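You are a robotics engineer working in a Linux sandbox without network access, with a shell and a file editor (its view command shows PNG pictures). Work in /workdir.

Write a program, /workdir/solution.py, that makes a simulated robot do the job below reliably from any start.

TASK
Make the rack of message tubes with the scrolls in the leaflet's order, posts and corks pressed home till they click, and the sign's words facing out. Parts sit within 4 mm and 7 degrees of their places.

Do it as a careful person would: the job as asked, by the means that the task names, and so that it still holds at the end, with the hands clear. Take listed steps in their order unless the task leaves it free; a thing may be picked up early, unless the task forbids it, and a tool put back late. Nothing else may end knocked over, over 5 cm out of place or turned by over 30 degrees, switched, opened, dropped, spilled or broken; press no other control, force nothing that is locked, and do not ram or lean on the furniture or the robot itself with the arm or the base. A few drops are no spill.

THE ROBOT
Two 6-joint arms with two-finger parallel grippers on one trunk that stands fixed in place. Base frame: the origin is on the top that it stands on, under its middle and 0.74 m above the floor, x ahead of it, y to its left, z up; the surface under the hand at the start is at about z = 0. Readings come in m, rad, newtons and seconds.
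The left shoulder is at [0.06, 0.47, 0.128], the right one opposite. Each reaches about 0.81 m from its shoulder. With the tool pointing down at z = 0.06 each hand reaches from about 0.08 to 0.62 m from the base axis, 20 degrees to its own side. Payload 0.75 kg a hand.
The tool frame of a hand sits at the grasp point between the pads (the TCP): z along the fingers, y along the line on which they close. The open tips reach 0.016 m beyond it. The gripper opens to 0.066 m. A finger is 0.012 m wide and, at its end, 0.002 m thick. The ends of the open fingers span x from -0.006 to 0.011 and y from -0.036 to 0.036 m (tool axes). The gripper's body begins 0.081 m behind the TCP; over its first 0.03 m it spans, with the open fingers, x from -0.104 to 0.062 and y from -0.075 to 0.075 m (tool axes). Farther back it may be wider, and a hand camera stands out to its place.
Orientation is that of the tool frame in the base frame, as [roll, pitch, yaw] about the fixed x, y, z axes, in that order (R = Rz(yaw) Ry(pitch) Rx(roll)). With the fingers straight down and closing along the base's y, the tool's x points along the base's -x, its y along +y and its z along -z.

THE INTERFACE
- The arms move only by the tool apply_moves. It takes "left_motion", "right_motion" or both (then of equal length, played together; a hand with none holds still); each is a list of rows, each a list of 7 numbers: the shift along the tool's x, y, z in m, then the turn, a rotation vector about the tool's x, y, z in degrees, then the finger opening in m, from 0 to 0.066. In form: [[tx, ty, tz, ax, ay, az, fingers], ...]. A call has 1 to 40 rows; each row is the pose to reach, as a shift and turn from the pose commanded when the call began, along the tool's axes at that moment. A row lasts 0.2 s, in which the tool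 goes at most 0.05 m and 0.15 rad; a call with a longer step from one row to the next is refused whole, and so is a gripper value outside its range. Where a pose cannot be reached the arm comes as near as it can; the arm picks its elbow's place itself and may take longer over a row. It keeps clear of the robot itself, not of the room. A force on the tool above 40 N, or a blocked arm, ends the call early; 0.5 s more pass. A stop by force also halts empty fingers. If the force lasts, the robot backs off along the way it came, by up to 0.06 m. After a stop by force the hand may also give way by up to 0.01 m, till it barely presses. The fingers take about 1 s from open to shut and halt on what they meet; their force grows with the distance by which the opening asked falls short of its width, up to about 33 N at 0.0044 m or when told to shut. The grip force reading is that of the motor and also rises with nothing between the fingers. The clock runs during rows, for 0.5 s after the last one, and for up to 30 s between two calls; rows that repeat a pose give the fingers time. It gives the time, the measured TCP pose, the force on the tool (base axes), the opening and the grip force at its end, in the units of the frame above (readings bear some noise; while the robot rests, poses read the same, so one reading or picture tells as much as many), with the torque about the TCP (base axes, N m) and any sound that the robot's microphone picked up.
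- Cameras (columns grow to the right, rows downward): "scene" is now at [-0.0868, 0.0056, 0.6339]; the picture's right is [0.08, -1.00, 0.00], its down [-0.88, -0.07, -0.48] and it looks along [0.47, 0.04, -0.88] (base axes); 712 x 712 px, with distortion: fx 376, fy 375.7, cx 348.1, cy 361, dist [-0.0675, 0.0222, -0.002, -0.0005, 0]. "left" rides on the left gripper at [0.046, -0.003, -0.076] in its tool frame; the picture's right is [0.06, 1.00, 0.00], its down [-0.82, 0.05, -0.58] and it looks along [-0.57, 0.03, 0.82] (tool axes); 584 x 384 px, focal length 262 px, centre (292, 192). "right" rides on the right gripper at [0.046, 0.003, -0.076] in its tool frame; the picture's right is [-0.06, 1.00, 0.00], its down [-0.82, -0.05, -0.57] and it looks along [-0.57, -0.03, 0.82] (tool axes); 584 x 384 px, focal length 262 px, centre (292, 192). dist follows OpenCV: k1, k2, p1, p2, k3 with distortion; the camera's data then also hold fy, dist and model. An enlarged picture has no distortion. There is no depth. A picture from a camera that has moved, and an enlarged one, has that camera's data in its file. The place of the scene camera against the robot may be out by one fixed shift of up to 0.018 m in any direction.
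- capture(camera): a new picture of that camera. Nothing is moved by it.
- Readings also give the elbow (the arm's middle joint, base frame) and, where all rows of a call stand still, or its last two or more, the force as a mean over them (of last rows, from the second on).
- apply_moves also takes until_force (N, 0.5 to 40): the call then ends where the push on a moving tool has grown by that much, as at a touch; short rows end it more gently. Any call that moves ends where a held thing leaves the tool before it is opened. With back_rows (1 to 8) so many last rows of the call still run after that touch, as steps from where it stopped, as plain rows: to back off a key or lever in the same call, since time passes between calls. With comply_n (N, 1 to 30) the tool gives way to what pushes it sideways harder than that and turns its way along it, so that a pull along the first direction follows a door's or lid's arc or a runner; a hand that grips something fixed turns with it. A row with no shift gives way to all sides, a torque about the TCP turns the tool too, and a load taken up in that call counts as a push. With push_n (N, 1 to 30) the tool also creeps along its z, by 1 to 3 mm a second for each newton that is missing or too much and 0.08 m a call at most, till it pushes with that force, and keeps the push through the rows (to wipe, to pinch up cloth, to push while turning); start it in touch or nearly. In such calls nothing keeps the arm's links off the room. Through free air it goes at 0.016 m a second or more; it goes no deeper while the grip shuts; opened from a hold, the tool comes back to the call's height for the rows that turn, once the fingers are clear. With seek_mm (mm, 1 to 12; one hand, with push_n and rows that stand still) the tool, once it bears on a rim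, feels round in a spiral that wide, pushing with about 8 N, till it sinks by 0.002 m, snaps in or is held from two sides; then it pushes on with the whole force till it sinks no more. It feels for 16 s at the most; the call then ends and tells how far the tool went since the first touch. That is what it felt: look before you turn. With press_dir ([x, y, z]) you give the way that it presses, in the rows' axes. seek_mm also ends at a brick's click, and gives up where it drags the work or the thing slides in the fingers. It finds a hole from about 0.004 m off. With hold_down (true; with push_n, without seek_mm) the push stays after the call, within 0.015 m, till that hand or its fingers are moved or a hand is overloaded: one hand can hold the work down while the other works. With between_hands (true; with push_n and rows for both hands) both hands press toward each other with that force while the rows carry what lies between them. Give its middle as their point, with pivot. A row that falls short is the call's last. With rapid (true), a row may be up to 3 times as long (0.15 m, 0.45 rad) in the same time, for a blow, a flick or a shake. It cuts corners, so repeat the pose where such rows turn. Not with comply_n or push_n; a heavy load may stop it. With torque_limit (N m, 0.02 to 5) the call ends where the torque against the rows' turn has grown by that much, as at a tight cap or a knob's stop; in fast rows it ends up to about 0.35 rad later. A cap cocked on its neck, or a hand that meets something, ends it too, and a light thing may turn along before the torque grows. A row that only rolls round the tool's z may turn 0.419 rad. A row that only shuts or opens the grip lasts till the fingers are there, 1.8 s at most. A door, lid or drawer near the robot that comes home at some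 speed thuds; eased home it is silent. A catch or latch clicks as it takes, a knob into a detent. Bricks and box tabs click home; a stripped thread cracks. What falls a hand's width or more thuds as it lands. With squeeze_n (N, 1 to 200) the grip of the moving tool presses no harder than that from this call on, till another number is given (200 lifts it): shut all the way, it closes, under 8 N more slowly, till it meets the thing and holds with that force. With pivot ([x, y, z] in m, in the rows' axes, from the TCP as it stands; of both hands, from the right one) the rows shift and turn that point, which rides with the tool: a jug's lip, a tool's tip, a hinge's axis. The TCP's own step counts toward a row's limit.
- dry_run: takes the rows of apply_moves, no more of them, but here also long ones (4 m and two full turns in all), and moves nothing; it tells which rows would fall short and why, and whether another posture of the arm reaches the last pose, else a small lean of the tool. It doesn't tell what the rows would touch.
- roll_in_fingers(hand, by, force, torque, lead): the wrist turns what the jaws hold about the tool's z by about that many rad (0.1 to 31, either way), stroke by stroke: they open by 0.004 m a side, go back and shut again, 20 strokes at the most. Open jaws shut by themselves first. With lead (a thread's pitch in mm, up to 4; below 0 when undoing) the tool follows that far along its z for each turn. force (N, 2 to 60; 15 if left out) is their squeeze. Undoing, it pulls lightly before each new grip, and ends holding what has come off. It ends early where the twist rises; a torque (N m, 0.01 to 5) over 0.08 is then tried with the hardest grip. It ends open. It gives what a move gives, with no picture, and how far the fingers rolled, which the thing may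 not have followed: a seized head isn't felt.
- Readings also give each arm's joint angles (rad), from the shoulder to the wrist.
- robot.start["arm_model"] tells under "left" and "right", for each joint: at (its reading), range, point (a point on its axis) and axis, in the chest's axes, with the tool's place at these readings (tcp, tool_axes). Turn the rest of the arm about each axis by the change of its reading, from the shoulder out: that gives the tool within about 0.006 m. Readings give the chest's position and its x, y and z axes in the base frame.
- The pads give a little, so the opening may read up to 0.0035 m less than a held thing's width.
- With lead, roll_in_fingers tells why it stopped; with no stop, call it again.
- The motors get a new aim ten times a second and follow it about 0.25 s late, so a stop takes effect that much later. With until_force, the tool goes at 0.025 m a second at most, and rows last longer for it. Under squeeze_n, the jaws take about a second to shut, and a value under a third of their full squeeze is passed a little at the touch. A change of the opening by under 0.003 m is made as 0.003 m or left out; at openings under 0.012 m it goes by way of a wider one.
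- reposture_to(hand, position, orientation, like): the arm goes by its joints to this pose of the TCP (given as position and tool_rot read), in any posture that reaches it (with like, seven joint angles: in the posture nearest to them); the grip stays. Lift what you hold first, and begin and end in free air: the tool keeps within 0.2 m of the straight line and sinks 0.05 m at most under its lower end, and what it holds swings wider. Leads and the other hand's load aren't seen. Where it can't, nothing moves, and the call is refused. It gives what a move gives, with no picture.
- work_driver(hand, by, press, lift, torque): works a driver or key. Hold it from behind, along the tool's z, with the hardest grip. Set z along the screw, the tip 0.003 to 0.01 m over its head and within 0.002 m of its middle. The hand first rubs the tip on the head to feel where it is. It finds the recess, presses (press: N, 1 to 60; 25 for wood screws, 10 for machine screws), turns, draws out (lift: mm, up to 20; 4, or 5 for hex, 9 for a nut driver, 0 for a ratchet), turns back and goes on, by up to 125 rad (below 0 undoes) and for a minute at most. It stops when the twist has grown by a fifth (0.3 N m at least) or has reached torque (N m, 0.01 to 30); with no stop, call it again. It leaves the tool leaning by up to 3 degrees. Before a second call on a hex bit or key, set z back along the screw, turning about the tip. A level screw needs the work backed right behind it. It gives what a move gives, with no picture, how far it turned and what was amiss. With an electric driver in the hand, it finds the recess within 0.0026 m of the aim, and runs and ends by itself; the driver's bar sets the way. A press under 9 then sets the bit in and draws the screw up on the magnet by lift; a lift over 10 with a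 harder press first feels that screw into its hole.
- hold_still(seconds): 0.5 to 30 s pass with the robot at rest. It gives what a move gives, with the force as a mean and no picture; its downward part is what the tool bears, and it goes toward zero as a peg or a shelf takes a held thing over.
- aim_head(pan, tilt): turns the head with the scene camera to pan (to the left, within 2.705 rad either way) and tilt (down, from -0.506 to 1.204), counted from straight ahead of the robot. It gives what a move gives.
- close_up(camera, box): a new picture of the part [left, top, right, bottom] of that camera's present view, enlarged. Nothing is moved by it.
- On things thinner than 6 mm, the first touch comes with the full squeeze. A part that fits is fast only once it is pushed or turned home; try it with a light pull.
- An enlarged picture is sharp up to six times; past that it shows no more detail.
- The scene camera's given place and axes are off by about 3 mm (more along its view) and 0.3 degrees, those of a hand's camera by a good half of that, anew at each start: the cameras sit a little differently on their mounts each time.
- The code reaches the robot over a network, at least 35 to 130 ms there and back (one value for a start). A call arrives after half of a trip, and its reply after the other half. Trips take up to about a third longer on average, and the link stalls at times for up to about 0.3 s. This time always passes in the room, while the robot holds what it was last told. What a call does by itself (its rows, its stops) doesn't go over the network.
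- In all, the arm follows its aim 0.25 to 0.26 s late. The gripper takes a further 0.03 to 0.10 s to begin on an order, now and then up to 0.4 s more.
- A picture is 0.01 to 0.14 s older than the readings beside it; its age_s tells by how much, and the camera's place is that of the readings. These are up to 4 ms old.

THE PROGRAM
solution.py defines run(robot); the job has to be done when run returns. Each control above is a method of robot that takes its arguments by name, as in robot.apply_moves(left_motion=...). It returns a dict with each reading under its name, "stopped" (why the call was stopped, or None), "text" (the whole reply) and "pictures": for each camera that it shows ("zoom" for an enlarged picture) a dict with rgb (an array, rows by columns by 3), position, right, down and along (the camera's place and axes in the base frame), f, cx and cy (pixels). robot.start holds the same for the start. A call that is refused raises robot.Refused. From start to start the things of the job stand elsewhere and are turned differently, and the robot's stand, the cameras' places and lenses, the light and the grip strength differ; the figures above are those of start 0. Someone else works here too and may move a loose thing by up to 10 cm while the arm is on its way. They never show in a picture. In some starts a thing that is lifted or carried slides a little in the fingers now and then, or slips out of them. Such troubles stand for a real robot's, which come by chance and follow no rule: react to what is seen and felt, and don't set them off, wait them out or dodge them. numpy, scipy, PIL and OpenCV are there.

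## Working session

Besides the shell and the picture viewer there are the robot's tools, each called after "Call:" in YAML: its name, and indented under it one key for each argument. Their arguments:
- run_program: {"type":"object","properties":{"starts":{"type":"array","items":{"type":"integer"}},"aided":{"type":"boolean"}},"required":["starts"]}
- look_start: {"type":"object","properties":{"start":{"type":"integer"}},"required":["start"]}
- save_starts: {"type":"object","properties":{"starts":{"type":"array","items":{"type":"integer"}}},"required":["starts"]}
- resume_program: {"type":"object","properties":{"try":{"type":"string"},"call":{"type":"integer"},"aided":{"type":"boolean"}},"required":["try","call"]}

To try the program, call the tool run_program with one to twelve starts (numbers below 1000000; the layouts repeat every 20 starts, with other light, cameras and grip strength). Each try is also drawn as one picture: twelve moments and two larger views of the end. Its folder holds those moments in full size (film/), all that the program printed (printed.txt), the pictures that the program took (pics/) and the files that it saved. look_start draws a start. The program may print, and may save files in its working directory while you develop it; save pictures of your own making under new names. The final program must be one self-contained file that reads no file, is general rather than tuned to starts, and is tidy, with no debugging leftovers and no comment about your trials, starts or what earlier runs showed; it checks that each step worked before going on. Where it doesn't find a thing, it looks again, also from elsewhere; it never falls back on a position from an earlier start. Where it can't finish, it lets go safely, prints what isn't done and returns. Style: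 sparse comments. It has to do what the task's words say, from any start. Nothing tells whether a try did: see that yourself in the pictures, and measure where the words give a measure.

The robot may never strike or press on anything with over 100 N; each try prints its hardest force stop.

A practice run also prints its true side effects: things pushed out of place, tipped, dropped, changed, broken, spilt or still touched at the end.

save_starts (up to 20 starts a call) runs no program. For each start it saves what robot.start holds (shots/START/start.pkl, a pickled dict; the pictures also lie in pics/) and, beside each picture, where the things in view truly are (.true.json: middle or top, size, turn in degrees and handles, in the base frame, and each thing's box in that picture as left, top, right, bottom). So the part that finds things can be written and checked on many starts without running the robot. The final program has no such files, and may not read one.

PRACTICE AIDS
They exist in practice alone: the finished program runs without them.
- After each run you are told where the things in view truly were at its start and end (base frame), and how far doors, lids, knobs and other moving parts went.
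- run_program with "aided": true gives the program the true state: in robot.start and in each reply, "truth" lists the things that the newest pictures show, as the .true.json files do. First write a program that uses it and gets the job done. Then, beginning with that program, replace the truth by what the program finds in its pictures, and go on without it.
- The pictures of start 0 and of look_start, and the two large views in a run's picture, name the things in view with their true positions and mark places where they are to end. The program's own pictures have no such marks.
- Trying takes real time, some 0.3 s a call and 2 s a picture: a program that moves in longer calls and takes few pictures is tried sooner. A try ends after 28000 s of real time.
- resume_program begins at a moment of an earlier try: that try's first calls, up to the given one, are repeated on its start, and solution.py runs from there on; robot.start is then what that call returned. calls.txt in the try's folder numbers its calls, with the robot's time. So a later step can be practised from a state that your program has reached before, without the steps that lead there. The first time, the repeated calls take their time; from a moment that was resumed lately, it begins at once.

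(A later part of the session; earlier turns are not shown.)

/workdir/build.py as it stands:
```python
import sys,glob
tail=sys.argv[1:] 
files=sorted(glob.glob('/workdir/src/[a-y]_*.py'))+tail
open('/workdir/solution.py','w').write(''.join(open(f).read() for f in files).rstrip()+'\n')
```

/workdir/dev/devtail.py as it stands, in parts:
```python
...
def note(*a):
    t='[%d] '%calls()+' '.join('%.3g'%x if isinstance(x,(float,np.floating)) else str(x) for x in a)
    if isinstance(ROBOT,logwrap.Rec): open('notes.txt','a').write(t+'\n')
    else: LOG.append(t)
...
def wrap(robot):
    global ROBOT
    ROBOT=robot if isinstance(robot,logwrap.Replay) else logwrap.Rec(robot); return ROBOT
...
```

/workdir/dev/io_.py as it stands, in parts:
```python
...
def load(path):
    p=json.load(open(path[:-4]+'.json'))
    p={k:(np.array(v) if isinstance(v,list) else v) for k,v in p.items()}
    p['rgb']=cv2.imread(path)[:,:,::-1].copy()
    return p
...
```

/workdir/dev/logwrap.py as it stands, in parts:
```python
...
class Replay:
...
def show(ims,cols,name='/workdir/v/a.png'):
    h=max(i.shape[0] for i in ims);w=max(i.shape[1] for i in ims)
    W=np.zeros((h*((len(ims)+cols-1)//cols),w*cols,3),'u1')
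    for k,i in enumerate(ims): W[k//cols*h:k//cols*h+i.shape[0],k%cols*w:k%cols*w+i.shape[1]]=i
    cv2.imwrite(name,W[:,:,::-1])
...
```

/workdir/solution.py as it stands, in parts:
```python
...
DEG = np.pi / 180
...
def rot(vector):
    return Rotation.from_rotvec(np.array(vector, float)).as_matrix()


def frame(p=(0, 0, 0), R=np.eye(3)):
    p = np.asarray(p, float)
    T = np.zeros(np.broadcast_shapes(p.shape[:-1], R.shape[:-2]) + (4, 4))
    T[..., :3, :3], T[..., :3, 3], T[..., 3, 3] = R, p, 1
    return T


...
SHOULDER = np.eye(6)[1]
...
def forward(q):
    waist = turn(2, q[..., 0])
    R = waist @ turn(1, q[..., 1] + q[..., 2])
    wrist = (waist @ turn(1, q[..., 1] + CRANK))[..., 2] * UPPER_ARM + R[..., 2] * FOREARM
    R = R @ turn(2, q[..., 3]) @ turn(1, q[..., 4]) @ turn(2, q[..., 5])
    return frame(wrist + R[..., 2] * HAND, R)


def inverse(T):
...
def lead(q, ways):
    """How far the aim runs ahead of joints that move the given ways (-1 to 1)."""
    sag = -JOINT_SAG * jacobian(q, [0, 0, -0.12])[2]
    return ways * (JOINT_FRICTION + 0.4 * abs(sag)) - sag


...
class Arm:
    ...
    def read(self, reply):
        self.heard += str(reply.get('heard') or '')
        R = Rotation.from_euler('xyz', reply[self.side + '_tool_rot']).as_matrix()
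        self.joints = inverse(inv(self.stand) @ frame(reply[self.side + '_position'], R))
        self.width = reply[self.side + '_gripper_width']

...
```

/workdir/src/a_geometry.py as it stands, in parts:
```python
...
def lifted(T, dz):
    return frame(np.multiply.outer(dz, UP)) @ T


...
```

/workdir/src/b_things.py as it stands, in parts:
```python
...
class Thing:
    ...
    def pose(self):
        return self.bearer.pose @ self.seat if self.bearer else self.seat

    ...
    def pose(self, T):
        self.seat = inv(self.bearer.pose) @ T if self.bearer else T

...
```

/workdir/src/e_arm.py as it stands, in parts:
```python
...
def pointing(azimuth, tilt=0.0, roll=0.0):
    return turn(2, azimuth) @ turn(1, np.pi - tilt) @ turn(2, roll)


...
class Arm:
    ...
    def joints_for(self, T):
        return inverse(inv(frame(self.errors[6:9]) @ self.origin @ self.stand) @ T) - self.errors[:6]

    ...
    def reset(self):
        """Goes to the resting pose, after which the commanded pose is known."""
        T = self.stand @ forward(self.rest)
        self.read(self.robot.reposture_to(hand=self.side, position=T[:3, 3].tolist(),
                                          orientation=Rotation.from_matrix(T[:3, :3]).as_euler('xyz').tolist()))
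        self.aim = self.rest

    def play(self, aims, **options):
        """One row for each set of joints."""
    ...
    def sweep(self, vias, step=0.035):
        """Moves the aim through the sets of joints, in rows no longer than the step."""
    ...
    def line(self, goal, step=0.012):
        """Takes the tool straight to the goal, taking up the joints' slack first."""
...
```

```bash
cd /workdir && cut -c1-150 runs/010_start0/notes.txt | tail -n +2; echo; grep -v SURV runs/010_start3/notes.txt | cut -c1-150 | tail -n 38; cat > dev/pics.py <<'E'
import cv2,sys,glob
sys.path.insert(0,'/workdir/dev'); import logwrap
ims=[]
for a in sys.argv[1:]:
    d,ns=a.split(':'); d=glob.glob('/workdir/runs/%s_start%s'%tuple(d.split('/')))[0]; fs=sorted(glob.glob(d+'/o*.jpg'))
    for n in ns.split(','):
        f=fs[int(n)] if n[0]=='-' else d+'/o%04d%s.jpg'%(int(n.rstrip('s')),'s'*n.endswith('s'))
        ims.append(cv2.imread(f)[:,:,::-1])
logwrap.show(ims,3 if len(ims)>4 or len(ims)==3 else 2 if ims[0].shape[1]<700 else 1)
E
python3 dev/pics.py 010/0:-1 010/1:-1 010/3:-1
```

```text
[39] STEP 0 post 0.11
[39] PLAN post cost 3.77 left from [-95.1 372.4  19.2] up 0.0 pitch -35 goal cpu 0.9
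[43]   fit post r7 [ 0.4 -0.1 -0.4 -3.9  1.3 -2.7] 0.851 
[46]   align True 1 [ 0.3 -0.2 -2.7 -2.1 -2.3 -2.2]
[47]   sink 1 [-0.1  0.5 -0.3  5.2  0.6 -1.2] push 0.225 
[48]   grip 0 16.3
[52]   fit post r3 [ 0.1  0.6 -0.6  0.8 -0.2  0. ] 0.695 
[52]   fit post r12 [  0.6   0.8  -0.8  52.  -30.    0.1] 0.861 
[52]   fit base r5 [-0.1  0.2  0.1  0.   0.1 -2. ] 0.575 
[57]   align True 4 [-0.1 -0.1 -1.7 -0.7  2.3  2.8]
[59]   sink 2 [-0.  -0.3 -7.6 -2.7  5.4  4.8] push 6.3 
[60]    bear [ 0.8  0.  -2.5] 0 [ 0.   0.1 -0.1  1.7 -1.1  0. ] 
[61]    bear [-0.7  0.6 -2.5] -0 [-0.1  0.   0.  -3.5  2.   5. ] 
[62]    bear [ 0.1 -1.  -2.5] 0 [-0.2 -0.1 -0.1 -1.7  3.   3.1] 
[63]    bear [ 0.7  0.8 -2.5] -0 [ 0.3 -0.1 -0.  -2.1  0.4 -2.6] 
[64]    bear [-1.1 -0.2 -2.5] 0 [-0.1  0.3 -0.2 -2.8  1.4 10. ] 
[65]    bear [ 1.1 -0.7 -2.5] -0 [-0.1 -0.3 -0.1 -1.3  1.7  2.5] 
[66]    bear [-0.3  1.3 -2.5] 0 [ 0.1  0.1  0.  -0.4 -0.7 -2.6] 
[67]    bear [-0.6 -1.2 -2.5] -0 [-1.1 -1.  -0.1 -5.2  5.   3. ] 
[68]    bear [ 1.7  0.8 -2.5] 0 [  7.9   5.4  -0.4   8.3 -13.7   4.4] 
[69]    bear [-3.4 -0.7 -2.5] -0 [-23.4 -12.1  -9.4 -30.1  67.6   2. ] 
[70]    bear [-0. -0. -5.] [-0.7 -0.6 -1.4 -8.9 10.5  9.1] snap
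[71]    bear [-0. -0. -0.] [ 0.1 -0.1  0.1  0.  -0.   0. ] snap
[73]   grip 28 28.2
[74] STEP 1 post -0.11
[74] PLAN post cost 4.95 left from [-179.8   91.7   11.4] up 0.1 pitch -45 goal cpu 0.9
[77]   fit post r7 [ -2.5  -1.2  -0.1   7.9 -20.1   1.4] 0.8 unlocated
[83]   align True 4 [-0.3 -0.3 -2.5 -1.3 -2.1 -2.2]
[85]   sink 2 [ 0.8 -0.5  1.4 -3.3 -6.1 -2.8] push -2.98 snap
[86]   grip 0 16.3
[90]   fit post r3 [ 0.2 -0.1  0.5  1.1 -2.1 -0. ] 0.693 
[90]   fit post r12 [  0.9  -1.1  -0.9 -57.5 -47.9  -0.2] 0.694 
[90]   fit base r5 [ 0.8 -0.3 -0.   0.  -0.  -1.7] 0.0836 
[90] SETBACK the base is not where it was
[90] RECOVER

[84] STEP 1 post -0.11
[84] PLAN post cost 7.44 left from [-127.4  303.6   18.8] up -0.0 pitch 90 (array([-37.5, 221.7,  19. ]), 0) cpu 1.2
[87]   fit post r7 [ -0.1   0.4   0.7 -10.4  -8.9  -3.5] 0.862 
[90]   align True 1 [ 0.2 -0.4 -3.3 -5.1 -3.9  0.9]
[91]   sink 1 [-0.7  0.2 -0.1  5.5  7.8  0.6] push 2.72 snap
[92]   grip 0 16.4
[96]   fit post r3 [-0.4  0.2 -0.   1.  -0.6  1.8] 0.777 
[96]   fit post r12 [ 0.   0.   0.   2.3 -1.3  3.3] 0.789 
[97]   align True 0 [  1.4  -1.4  -5.9 -11.4  -9.2  -3. ]
[98]   sink 1 [ 1.2 -1.3 -5.8 -2.6 -2.7 -3.2] push 3.95 snap
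[100]   grip 28 28.4
[101] PLAN post cost 4.8 left from [-51.2 201.3  19. ] up 0.0 pitch -45 goal cpu 0.9
[104]   fit post r7 [-1.  -0.3  0.4  1.7 -1.   8.5] 0.849 
[107]   align True 1 [ 0.  -0.6 -2.7 -3.   4.1  2.3]
[108]   sink 1 [-0.2 -0.2 -0.4 -3.2  3.1  4.5] push -2.1 snap
[109]   grip 0 16
[113]   fit post r3 [ 0.6 -0.7 -0.1  1.8  0.8  0. ] 0.548 
[113]   fit post r12 [  0.5  -1.1  -1.7 -35.3 -16.8  -0.2] 0.775 
[113]   fit base r5 [-0.1 -0.9 -0.   0.   0.   2.3] 0.547 
[118]   align True 4 [ 0.1  0.1 -3.4 -3.6  5.   4.2]
[121]   sink 3 [  0.6  -1.6  -0.1 -14.1   2.2   9.6] push 0.0303 
[122]    bear [-0. -0. -5.] [-0.   0.4 -1.9  8.6 -4.7 -2. ] 
[123]    bear [-0. -0. -8.] [-0.1  0.6 -0.2  7.2 -7.5 -3. ] 
[124]    bear [ -0.  -0. -11.] [-0.7  2.  -1.4 13.7 -6.  -9.3] snap
[125]    bear [-0. -0. -0.] [-0.3  0.3  0.3 -1.2  5.2  2.4] snap
[127]   grip 28 28
[128] STEP 2
[128] STEP 3 plate 0
[128] PLAN plate cost 0.749 left from [-95.3   0.1  21.8] up 1.0 pitch 12 goal cpu 0.0
[131]   fit plate r7 [-0.   0.9 -0.8  5.8  0.   1. ] 0.879 
[135]   align True 2 [ 0.3  0.7 -2.7 -0.6  0.7  1.4]
[138]   sink 3 [-1.1  1.5  0.8  6.2  0.1 -0.1] push 0.295 snap
[139]   grip 0 42.8
[143]   fit plate r3 [-0.1 -0.4 -0.3 -1.   0.3  0.8] 0.8 
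[143]   fit plate r12 [-0.   0.  -0.1 -1.   0.6  0.3] 0.8 
[143]   fit base r5 [-2.1 -0.   0.  -0.   0.  -2.7] 0.245 
[143] SETBACK the base is not where it was
[143] RECOVER
```

View /workdir/v/a.png

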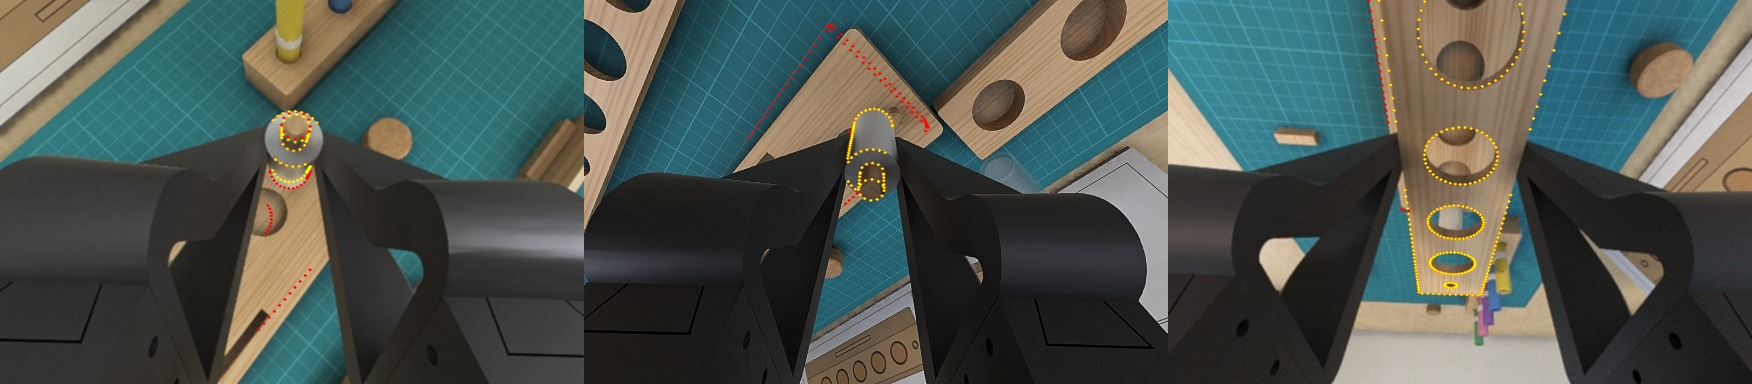

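```bash
cd /workdir && grep -v SURV runs/010_start1/notes.txt | cut -c1-130 | grep -e PLAN -e base -e SETB; cat > dev/u7.py <<'E'
import sys; sys.path.insert(0,'/workdir/dev')
import logwrap,pickle,time,glob
exec(open('/workdir/solution.py').read())
for d in sys.argv[1:]:
  r=logwrap.Replay('/workdir/runs/'+d)
  for side in ('left',):
    arm=Arm(r,side); aim=forward(arm.rest); last=arm.rest
    for i,(n,k,rep) in enumerate(r.log):
        if n=='apply_moves' and side+'_motion' in k:
            rows=np.array(k[side+'_motion']); T=aim@frame(rows[:,:3],rot(rows[:,3:6]*DEG)); q=inverse(T)
            prev=last; aim=T[-1]; last=q[-1]; before=arm.joints; arm.read(rep)
            if len(rows)==1 and abs(last-prev).max()>1e-5 and i>100: print(i,'daim',(last-prev)*1e3,'dq',(arm.joints-before)*1e3,'lead',(last-arm.joints-lead(arm.joints,SHOULDER))*1e3)
E
python3 dev/u7.py 010_start3; python3 dev/pics.py 010/1:39s
```

```text
[39] PLAN post cost 7.57 left from [-87.7 151.8  18.8] up -0.0 pitch 90 (array([-42.5, 191.7,  19. ]), 0) cpu 1.3
[59] PLAN post cost 4.47 left from [-32.3 170.   19. ] up 0.0 pitch 60 (array([-130.,  260.,   10.]), 1) cpu 0.9
[82] PLAN post cost 0.00746 left from [-128.3  258.9   35. ] up 1.0 pitch 0 goal cpu 0.2
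[95]   fit base r5 [ 0.1 -0.3  0.   0.  -0.   0.2] 0.504 
[113]   fit base r5 [ 0.9  1.   0.   0.  -0.  -4.9] 0.503 
[129]   fit base r5 [ 2.2  0.3 -0.   0.   0.   3.8] 0.202 
[129] SETBACK the base is not where it was
107 daim [ 0.7  0.  -9.4 -0.4 -4.4  1. ] dq [-1.3  2.6  3.7  5.2 -6.4 -1.2] lead [ 3.7 -2.2 -7.5 -3.6  0.6  6.3]
108 daim [ 0.  7.  0.  0.  0. -0.] dq [-0.1  7.7 -1.6  0.2  0.8  3.3] lead [ 3.8 -2.9 -5.9 -3.8 -0.2  3. ]
115 daim [ -1.9  -0.   -0.8   1.  -14.8   4.6] dq [-1.7  3.3 -4.2  1.1 -6.7  7.5] lead [-2.5 -1.2 -8.6  3.  -2.1 -2.2]
116 daim [-0.1 -0.  15.5 -5.1 -1.4 -0.9] dq [-0.9 -0.3  5.1 -3.1 -4.3  0.5] lead [-1.7 -0.9  1.7  1.   0.8 -3.6]
117 daim [ 3.6  0.   2.3 -0.2 -0.2  0.2] dq [ 0.6  1.1 -0.7 -8.3  3.6  8.7] lead [  1.3  -2.    4.7   9.1  -3.  -12.1]
118 daim [ 1.6 -0.   1.   0.7 -1.7 14.8] dq [-0.3 -0.2  1.  10.  -2.6 -2.4] lead [ 3.2 -1.8  4.8 -0.3 -2.1  5.1]
119 daim [ 0.   6.1 -0.  -0.   0.   0. ] dq [ 0.4  1.8  3.  -0.4 -5.5  4.9] lead [2.8 2.5 1.8 0.1 3.4 0.1]
120 daim [ 0.   6.1 -0.   0.  -0.   0. ] dq [ 1.4  8.6  1.2 -8.8  2.7 10.9] lead [  1.5   0.    0.6   8.9   0.7 -10.7]
121 daim [ 0.   3.4  0.  -0.  -0.   0. ] dq [-0.5  3.3 -0.8  4.8  2.9 -4.6] lead [ 1.9  0.1  1.3  4.  -2.2 -6.1]
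126 daim [ 0.  -8.9  0.   0.  -0.  -0. ] dq [ -1.5   0.3  -0.2   8.4  -1.6 -12.3] lead [ 0.5 -8.3  0.  -3.3 -1.  12.4]
134 daim [ 1.3  0.  -7.3 -1.  -6.9  0.2] dq [-0.7  4.   1.   0.9 -3.3  0.1] lead [ 5.7 -1.6 -5.  -6.1 -3.7  5.8]
135 daim [ 1.9 -0.  -1.6 -1.6 -3.4 -0.3] dq [ 1.   2.1 -3.6 -2.1 -3.3  1. ] lead [ 6.6 -3.7 -3.  -5.5 -3.8  4.5]
136 daim [ 0.   4.8  0.  -0.  -0.   0. ] dq [  1.9  -0.8   2.6  -1.8 -11.5   0.8] lead [ 4.6  2.  -5.6 -3.8  7.7  3.7]
137 daim [0.  4.9 0.  0.  0.  0. ] dq [-0.1  3.3  0.9 -0.2  1.6  0.5] lead [ 4.8  3.5 -6.5 -3.6  6.   3.3]
138 daim [-0.   1.7 -0.   0.  -0.  -0. ] dq [ 1.5  4.7 -2.6 -3.5  1.8  3.8] lead [ 3.3  0.6 -3.9 -0.1  4.2 -0.6]
```

View /workdir/v/a.png

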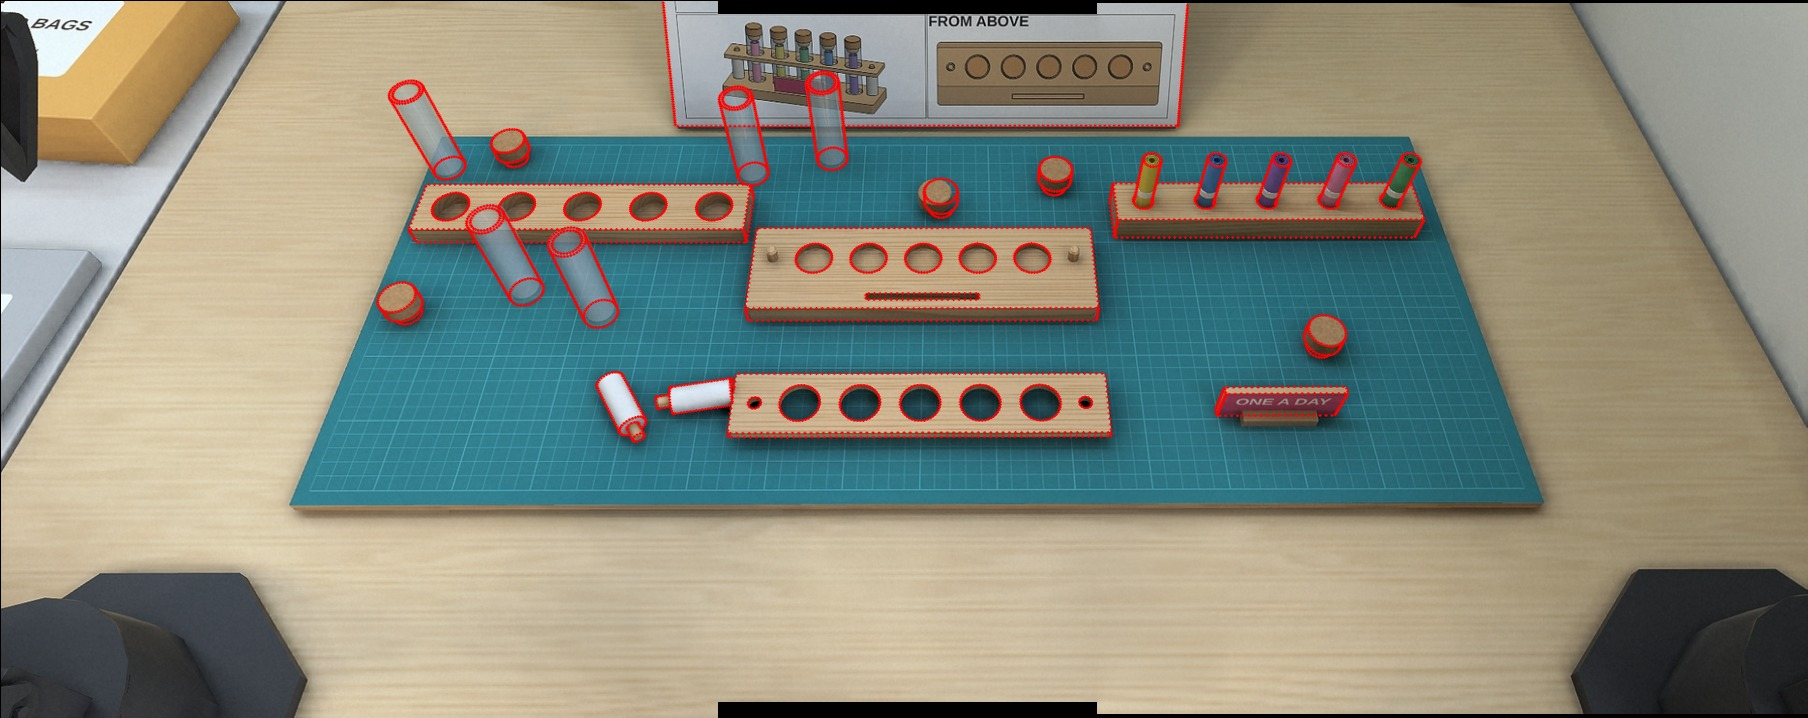

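```bash
cd /workdir && sed -n '/^\[82\]/,/^\[113\]   fit base/p' runs/010_start1/notes.txt | cut -c1-110 | grep -v bear; python3 - <<'E'
import pickle,numpy as np
L=pickle.load(open('/workdir/runs/010_start3/log.pkl','rb'))
for i in list(range(114,123))+list(range(132,140)):
    r=L[i][2]; print(i,r['t'],(np.array(r['left_joint angles'])*1e3).astype(int)[[0,1,3,4,5,6]],np.array(r['left_position'])*1e3,r['left_tool_rot'])
E
python3 dev/pics.py 010/1:95,113
```

```text
[82] PLAN post cost 0.00746 left from [-128.3  258.9   35. ] up 1.0 pitch 0 goal cpu 0.2
[85]   fit post r7 [ 4.4 -2.   0.2 -0.3  1.   0. ] 0.914 
[88]   align True 1 [-0.1  0.8 -4.1 -3.4 -5.9 -1.8]
[90]   sink 2 [ 0.1  0.5  0.4 -0.3 -3.1 -1.7] push 0.512 
[91]   grip 0 16.6
[95]   fit post r3 [ 1.2  0.7  0.1  2.4 -2.   0. ] 0.506 
[95]   fit post r12 [ 1.1 -0.5 -2.7  5.7 13.4  0. ] 0.639 
[95]   fit base r5 [ 0.1 -0.3  0.   0.  -0.   0.2] 0.504 
[98]   align True 2 [ 0.   0.2 -1.1  1.6  0.5 -2. ]
[100]   sink 2 [ 0.2 -1.  -4.9 -3.9 -1.8 -6. ] push 4.17 
[113]   fit post r3 [ 0.2 -0.2 -0.2 -3.4  0.3 -0. ] 0.669 
[113]   fit post r12 [ 0.4 -0.3 -1.2 -2.   8.6 -0. ] 0.692 
[113]   fit base r5 [ 0.9  1.   0.   0.  -0.  -4.9] 0.503 
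114 177.1 [1006  649 1290  290  482 2674] [380.8 -86.2  76.1] [-3.084, -0.744, -1.288]
115 177.9 [1006  653 1288  291  476 2663] [381.2 -88.1  76.5] [-3.072, -0.75, -1.302]
116 178.8 [1008  653 1292  295  469 2663] [380.3 -87.9  75.2] [-3.075, -0.75, -1.299]
117 179.6 [1008  653 1292  300  473 2658] [379.7 -87.9  74.5] [-3.079, -0.748, -1.3]
118 180.4 [1008  653 1292  291  471 2658] [380.4 -87.5  74.3] [-3.068, -0.747, -1.309]
119 181.3 [1008  654 1293  293  468 2651] [380.8 -87.2  72.6] [-3.063, -0.747, -1.314]
120 182.1 [1006  663 1297  298  469 2646] [380.2 -86.3  66.5] [-3.069, -0.737, -1.314]
121 183.0 [1006  667 1297  297  471 2646] [379.9 -85.9  64.2] [-3.07, -0.731, -1.313]
122 184.0 [1008  668 1295  281  473 2655] [379.7 -85.8  62.4] [-3.061, -0.724, -1.321]
132 201.9 [1121  482 1515   75  951 -545] [268.3  11.4  46.2] [3.101, 0.201, 1.511]
133 203.1 [1121  496 1534   79  918 -550] [267.7  12.2  34.6] [3.103, 0.201, 1.511]
134 204.0 [1121  501 1534   80  916 -550] [267.5  12.2  32.4] [3.103, 0.199, 1.51]
135 204.8 [1119  501 1534   80  909 -550] [268.4  10.8  32.6] [3.102, 0.204, 1.511]
136 205.8 [1117  503 1534   82  902 -552] [269.8   9.8  32.7] [3.098, 0.213, 1.513]
137 206.7 [1117  506 1534   84  904 -553] [269.3  10.6  30.7] [3.101, 0.208, 1.513]
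138 207.5 [1115  510 1534   87  902 -557] [269.5  10.6  29.1] [3.105, 0.206, 1.513]
139 209.1 [1117  511 1532   86  902 -555] [269.3  10.7  28.2] [3.105, 0.204, 1.515]
```

View /workdir/v/a.png

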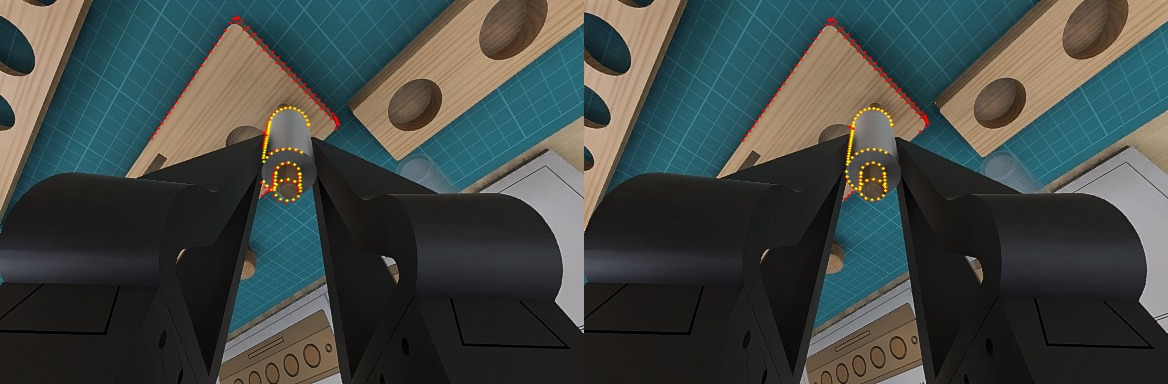

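```bash
cd /workdir && cat > dev/x2.py <<'E'

def run(robot):
    robot=wrap(robot)
    arm=Arm(robot,'left'); arm.reset()
    Arm(robot,'right').reset()
    T=frame([.38,.09,.20],pointing(-.9,.2))
    def go(tag,d,n=1):
        arm.play([arm.aim+np.array(d)*1e-3]*n); r=robot.log[-1][2]
        note(tag,(np.array(r['left_joint angles'])[[0,1,3,4,5,6]]*[-1,1,1,-1,1,-1]*1e3-q0*1e3).round().astype(int),(arm.aim-q0)*1e3,(arm.pose[:3,3]-T[:3,3])*1e3)
    q0=arm.joints_for(T); arm.sweep([arm.joints_for(lifted(T,.03))]); arm.line(T)
    for k in range(4): go('still',[0]*6)
    for k in range(6): go('sh',[0,4,0,0,0,0])
    for k in range(10): go('j4',[0,0,0,0,2,0])
    for k in range(2): go('still',[0]*6)
    for k in range(8): go('j0',[1.5,0,0,0,0,0])
    for k in range(6): go('sh',[0,4,0,0,0,0])
    for k in range(3): go('still',[0]*6,6)
E
python3 build.py dev/devtail.py dev/x2.py
```

```text
(no output)
```

Call:
run_program:
  starts: [3]
  aided: true

```text
start 3: the program ran to its end; ended at 44 s after 43 calls; force stops 0; side effects: none; picture: runs/011_start3/film.png
truly, at the start (base frame, m): rack top plate middle [0.27, 0.015, 0.021], turned -90.0 degrees; message tube middle [0.491, 0.413, 0.053], turned 81.0 degrees; pink message scroll middle [0.437, -0.292, 0.046], turned -90.0 degrees; message tube middle [0.584, 0.303, 0.012], turned 84.0 degrees; yellow message scroll middle [0.437, -0.151, 0.046], turned -90.0 degrees; message tube middle [0.325, 0.308, 0.053], turned -26.0 degrees; green message scroll middle [0.437, -0.339, 0.046], turned -90.0 degrees; message tube middle [0.49, 0.114, 0.053], turned -2.0 degrees; blue message scroll middle [0.437, -0.198, 0.046], turned -90.0 degrees; message tube middle [0.447, 0.119, 0.053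], turned -109.0 degrees; purple message scroll middle [0.437, -0.245, 0.046], turned -90.0 degrees; rack sign middle [0.27, -0.225, 0.025], turned -90.0 degrees; rack post middle [0.214, 0.102, 0.019], turned -5.0 degrees; rack post middle [0.237, 0.319, 0.019], turned -140.0 degrees; cork stopper middle [0.346, 0.376, 0.021], turned -38.0 degrees; cork stopper middle [0.392, 0.29, 0.021], turned 95.0 degrees
truly, at the end (base frame, m): rack top plate middle [0.27, 0.015, 0.021], turned -90.0 degrees; message tube middle [0.491, 0.413, 0.053], turned 81.0 degrees; pink message scroll middle [0.437, -0.292, 0.046], turned -90.0 degrees; message tube middle [0.584, 0.303, 0.012], turned 84.0 degrees; yellow message scroll middle [0.437, -0.151, 0.046], turned -90.0 degrees; message tube middle [0.325, 0.308, 0.053], turned -26.0 degrees; green message scroll middle [0.437, -0.339, 0.046], turned -90.0 degrees; message tube middle [0.49, 0.114, 0.053], turned -2.0 degrees; blue message scroll middle [0.437, -0.198, 0.046], turned -90.0 degrees; message tube middle [0.447, 0.119, 0.053], turned -109.0 degrees; purple message scroll middle [0.437, -0.245, 0.046], turned -90.0 degrees; rack sign middle [0.27, -0.225, 0.025], turned -90.0 degrees; rack post middle [0.214, 0.102, 0.019], turned -5.0 degrees; rack post middle [0.237, 0.319, 0.019], turned -140.0 degrees; cork stopper middle [0.346, 0.376, 0.021], turned -38.0 degrees; cork stopper middle [0.392, 0.29, 0.021], turned 95.0 degrees
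```

```bash
cd /workdir && cat runs/011_start3/notes.txt
```

```text
[5] still [-1  5 -7  3  4  3] [ -1.3 -40.6   1.9  -1.4  -6.    5.3] [ 0.6 -0.2 -0.1]
[6] still [-1  4 -5  3  2  3] [ -1.3 -40.6   1.9  -1.4  -6.    5.3] [ 0.5 -0.1 -0.1]
[7] still [-1  4 -5  3  2  3] [ -1.3 -40.6   1.9  -1.4  -6.    5.3] [ 0.3 -0.1  0. ]
[8] still [-1  4 -5  3  2  3] [ -1.3 -40.6   1.9  -1.4  -6.    5.3] [ 0.2 -0.1  0. ]
[9] sh [-1  4 -3  3 -1  3] [ -1.3 -36.6   1.9  -1.4  -6.    5.3] [ 0.5 -0.4 -0.2]
[10] sh [ -1   2   7   3 -10   3] [ -1.3 -32.6   1.9  -1.4  -6.    5.3] [ 0.1 -0.2 -3.2]
[11] sh [-1  2  9  1 -5  3] [ -1.3 -28.6   1.9  -1.4  -6.    5.3] [-0.7  0.4 -3.5]
[12] sh [-1  2  7  1 -5  3] [ -1.3 -24.6   1.9  -1.4  -6.    5.3] [-0.7  0.4 -3.4]
[13] sh [-1  2  9  1 -5  3] [ -1.3 -20.6   1.9  -1.4  -6.    5.3] [-0.8  0.3 -3.3]
[14] sh [-1  2  9  1 -5  3] [ -1.3 -16.6   1.9  -1.4  -6.    5.3] [-0.6  0.4 -3.3]
[15] j4 [-1  2  7  1 -5  3] [ -1.3 -16.6   1.9  -1.4  -4.    5.3] [-0.6  0.3 -3.2]
[16] j4 [-1  2  7  1 -5  3] [ -1.3 -16.6   1.9  -1.4  -2.    5.3] [-0.6  0.2 -3.2]
[17] j4 [-1  2  7 -1 -1  3] [ -1.3 -16.6   1.9  -1.4   0.    5.3] [-1.2  0.8 -3.1]
[18] j4 [-1  2  7 -1 -1  3] [ -1.3 -16.6   1.9  -1.4   2.    5.3] [-1.2  0.8 -3. ]
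[19] j4 [-1  2  7 -1 -1  3] [ -1.3 -16.6   1.9  -1.4   4.    5.3] [-1.3  0.8 -3. ]
[20] j4 [-1  2  5 -1 11  3] [ -1.3 -16.6   1.9  -1.4   6.    5.3] [-2.8  2.1 -2.8]
[21] j4 [-1  2  5 -1 11  3] [ -1.3 -16.6   1.9  -1.4   8.    5.3] [-2.9  2.1 -2.6]
[22] j4 [-1  2  4 -1 11  3] [ -1.3 -16.6   1.9  -1.4  10.    5.3] [-2.8  2.  -2.5]
[23] j4 [-1  2  5 -1 11  3] [ -1.3 -16.6   1.9  -1.4  12.    5.3] [-2.9  2.  -2.6]
[24] j4 [-1  2  5 -1 11  3] [ -1.3 -16.6   1.9  -1.4  14.    5.3] [-2.9  2.  -2.7]
[25] still [-3  2  5 -1 11  3] [ -1.3 -16.6   1.9  -1.4  14.    5.3] [-3.   2.1 -2.9]
[26] still [-3  2  5  1 11  3] [ -1.3 -16.6   1.9  -1.4  14.    5.3] [-3.1  2.1 -3. ]
[27] j0 [-3  2  7  1 11  3] [  0.2 -16.6   1.9  -1.4  14.    5.3] [-3.1  2.1 -3.1]
[28] j0 [-3  2  7  1 11  3] [  1.7 -16.6   1.9  -1.4  14.    5.3] [-3.1  2.2 -3.2]
[29] j0 [-3  2  7  1 11  3] [  3.2 -16.6   1.9  -1.4  14.    5.3] [-3.2  2.4 -3.6]
[30] j0 [ 1  2  7  1 11  6] [  4.7 -16.6   1.9  -1.4  14.    5.3] [-1.9  3.5 -3.6]
[31] j0 [ 2  2  7  1 11  8] [  6.2 -16.6   1.9  -1.4  14.    5.3] [-1.2  4.  -3.5]
[32] j0 [ 2  2  7  1 11  8] [  7.7 -16.6   1.9  -1.4  14.    5.3] [-1.1  4.1 -3.5]
[33] j0 [ 8  2  7 -1 16  8] [  9.2 -16.6   1.9  -1.4  14.    5.3] [-0.7  5.7 -3.8]
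[34] j0 [ 9  2  7 -1 16  8] [ 10.7 -16.6   1.9  -1.4  14.    5.3] [ 0.2  6.7 -3.5]
[35] sh [ 9  2  5 -1 16  8] [ 10.7 -12.6   1.9  -1.4  14.    5.3] [ 0.3  6.7 -3.4]
[36] sh [ 9  2  5 -1 14  8] [10.7 -8.6  1.9 -1.4 14.   5.3] [ 0.6  6.4 -3.4]
[37] sh [ 9  2  5 -1 14  8] [10.7 -4.6  1.9 -1.4 14.   5.3] [ 0.6  6.4 -3.4]
[38] sh [ 9  2  5 -1 11  8] [10.7 -0.6  1.9 -1.4 14.   5.3] [ 1.1  5.7 -3.7]
[39] sh [ 9 11  5 -1 12  8] [10.7  3.4  1.9 -1.4 14.   5.3] [ 1.3  5.4 -7.3]
[40] sh [ 9 12  5 -1 12  8] [10.7  7.4  1.9 -1.4 14.   5.3] [ 1.4  5.3 -8.6]
[41] still [ 9 12  7 -1 11  8] [10.7  7.4  1.9 -1.4 14.   5.3] [ 1.5  5.3 -9.1]
[42] still [ 9 14  7 -1 11  8] [10.7  7.4  1.9 -1.4 14.   5.3] [ 1.4  5.5 -9.3]
[43] still [ 9 14  7 -1 11  8] [10.7  7.4  1.9 -1.4 14.   5.3] [ 1.4  5.5 -9.8]
```

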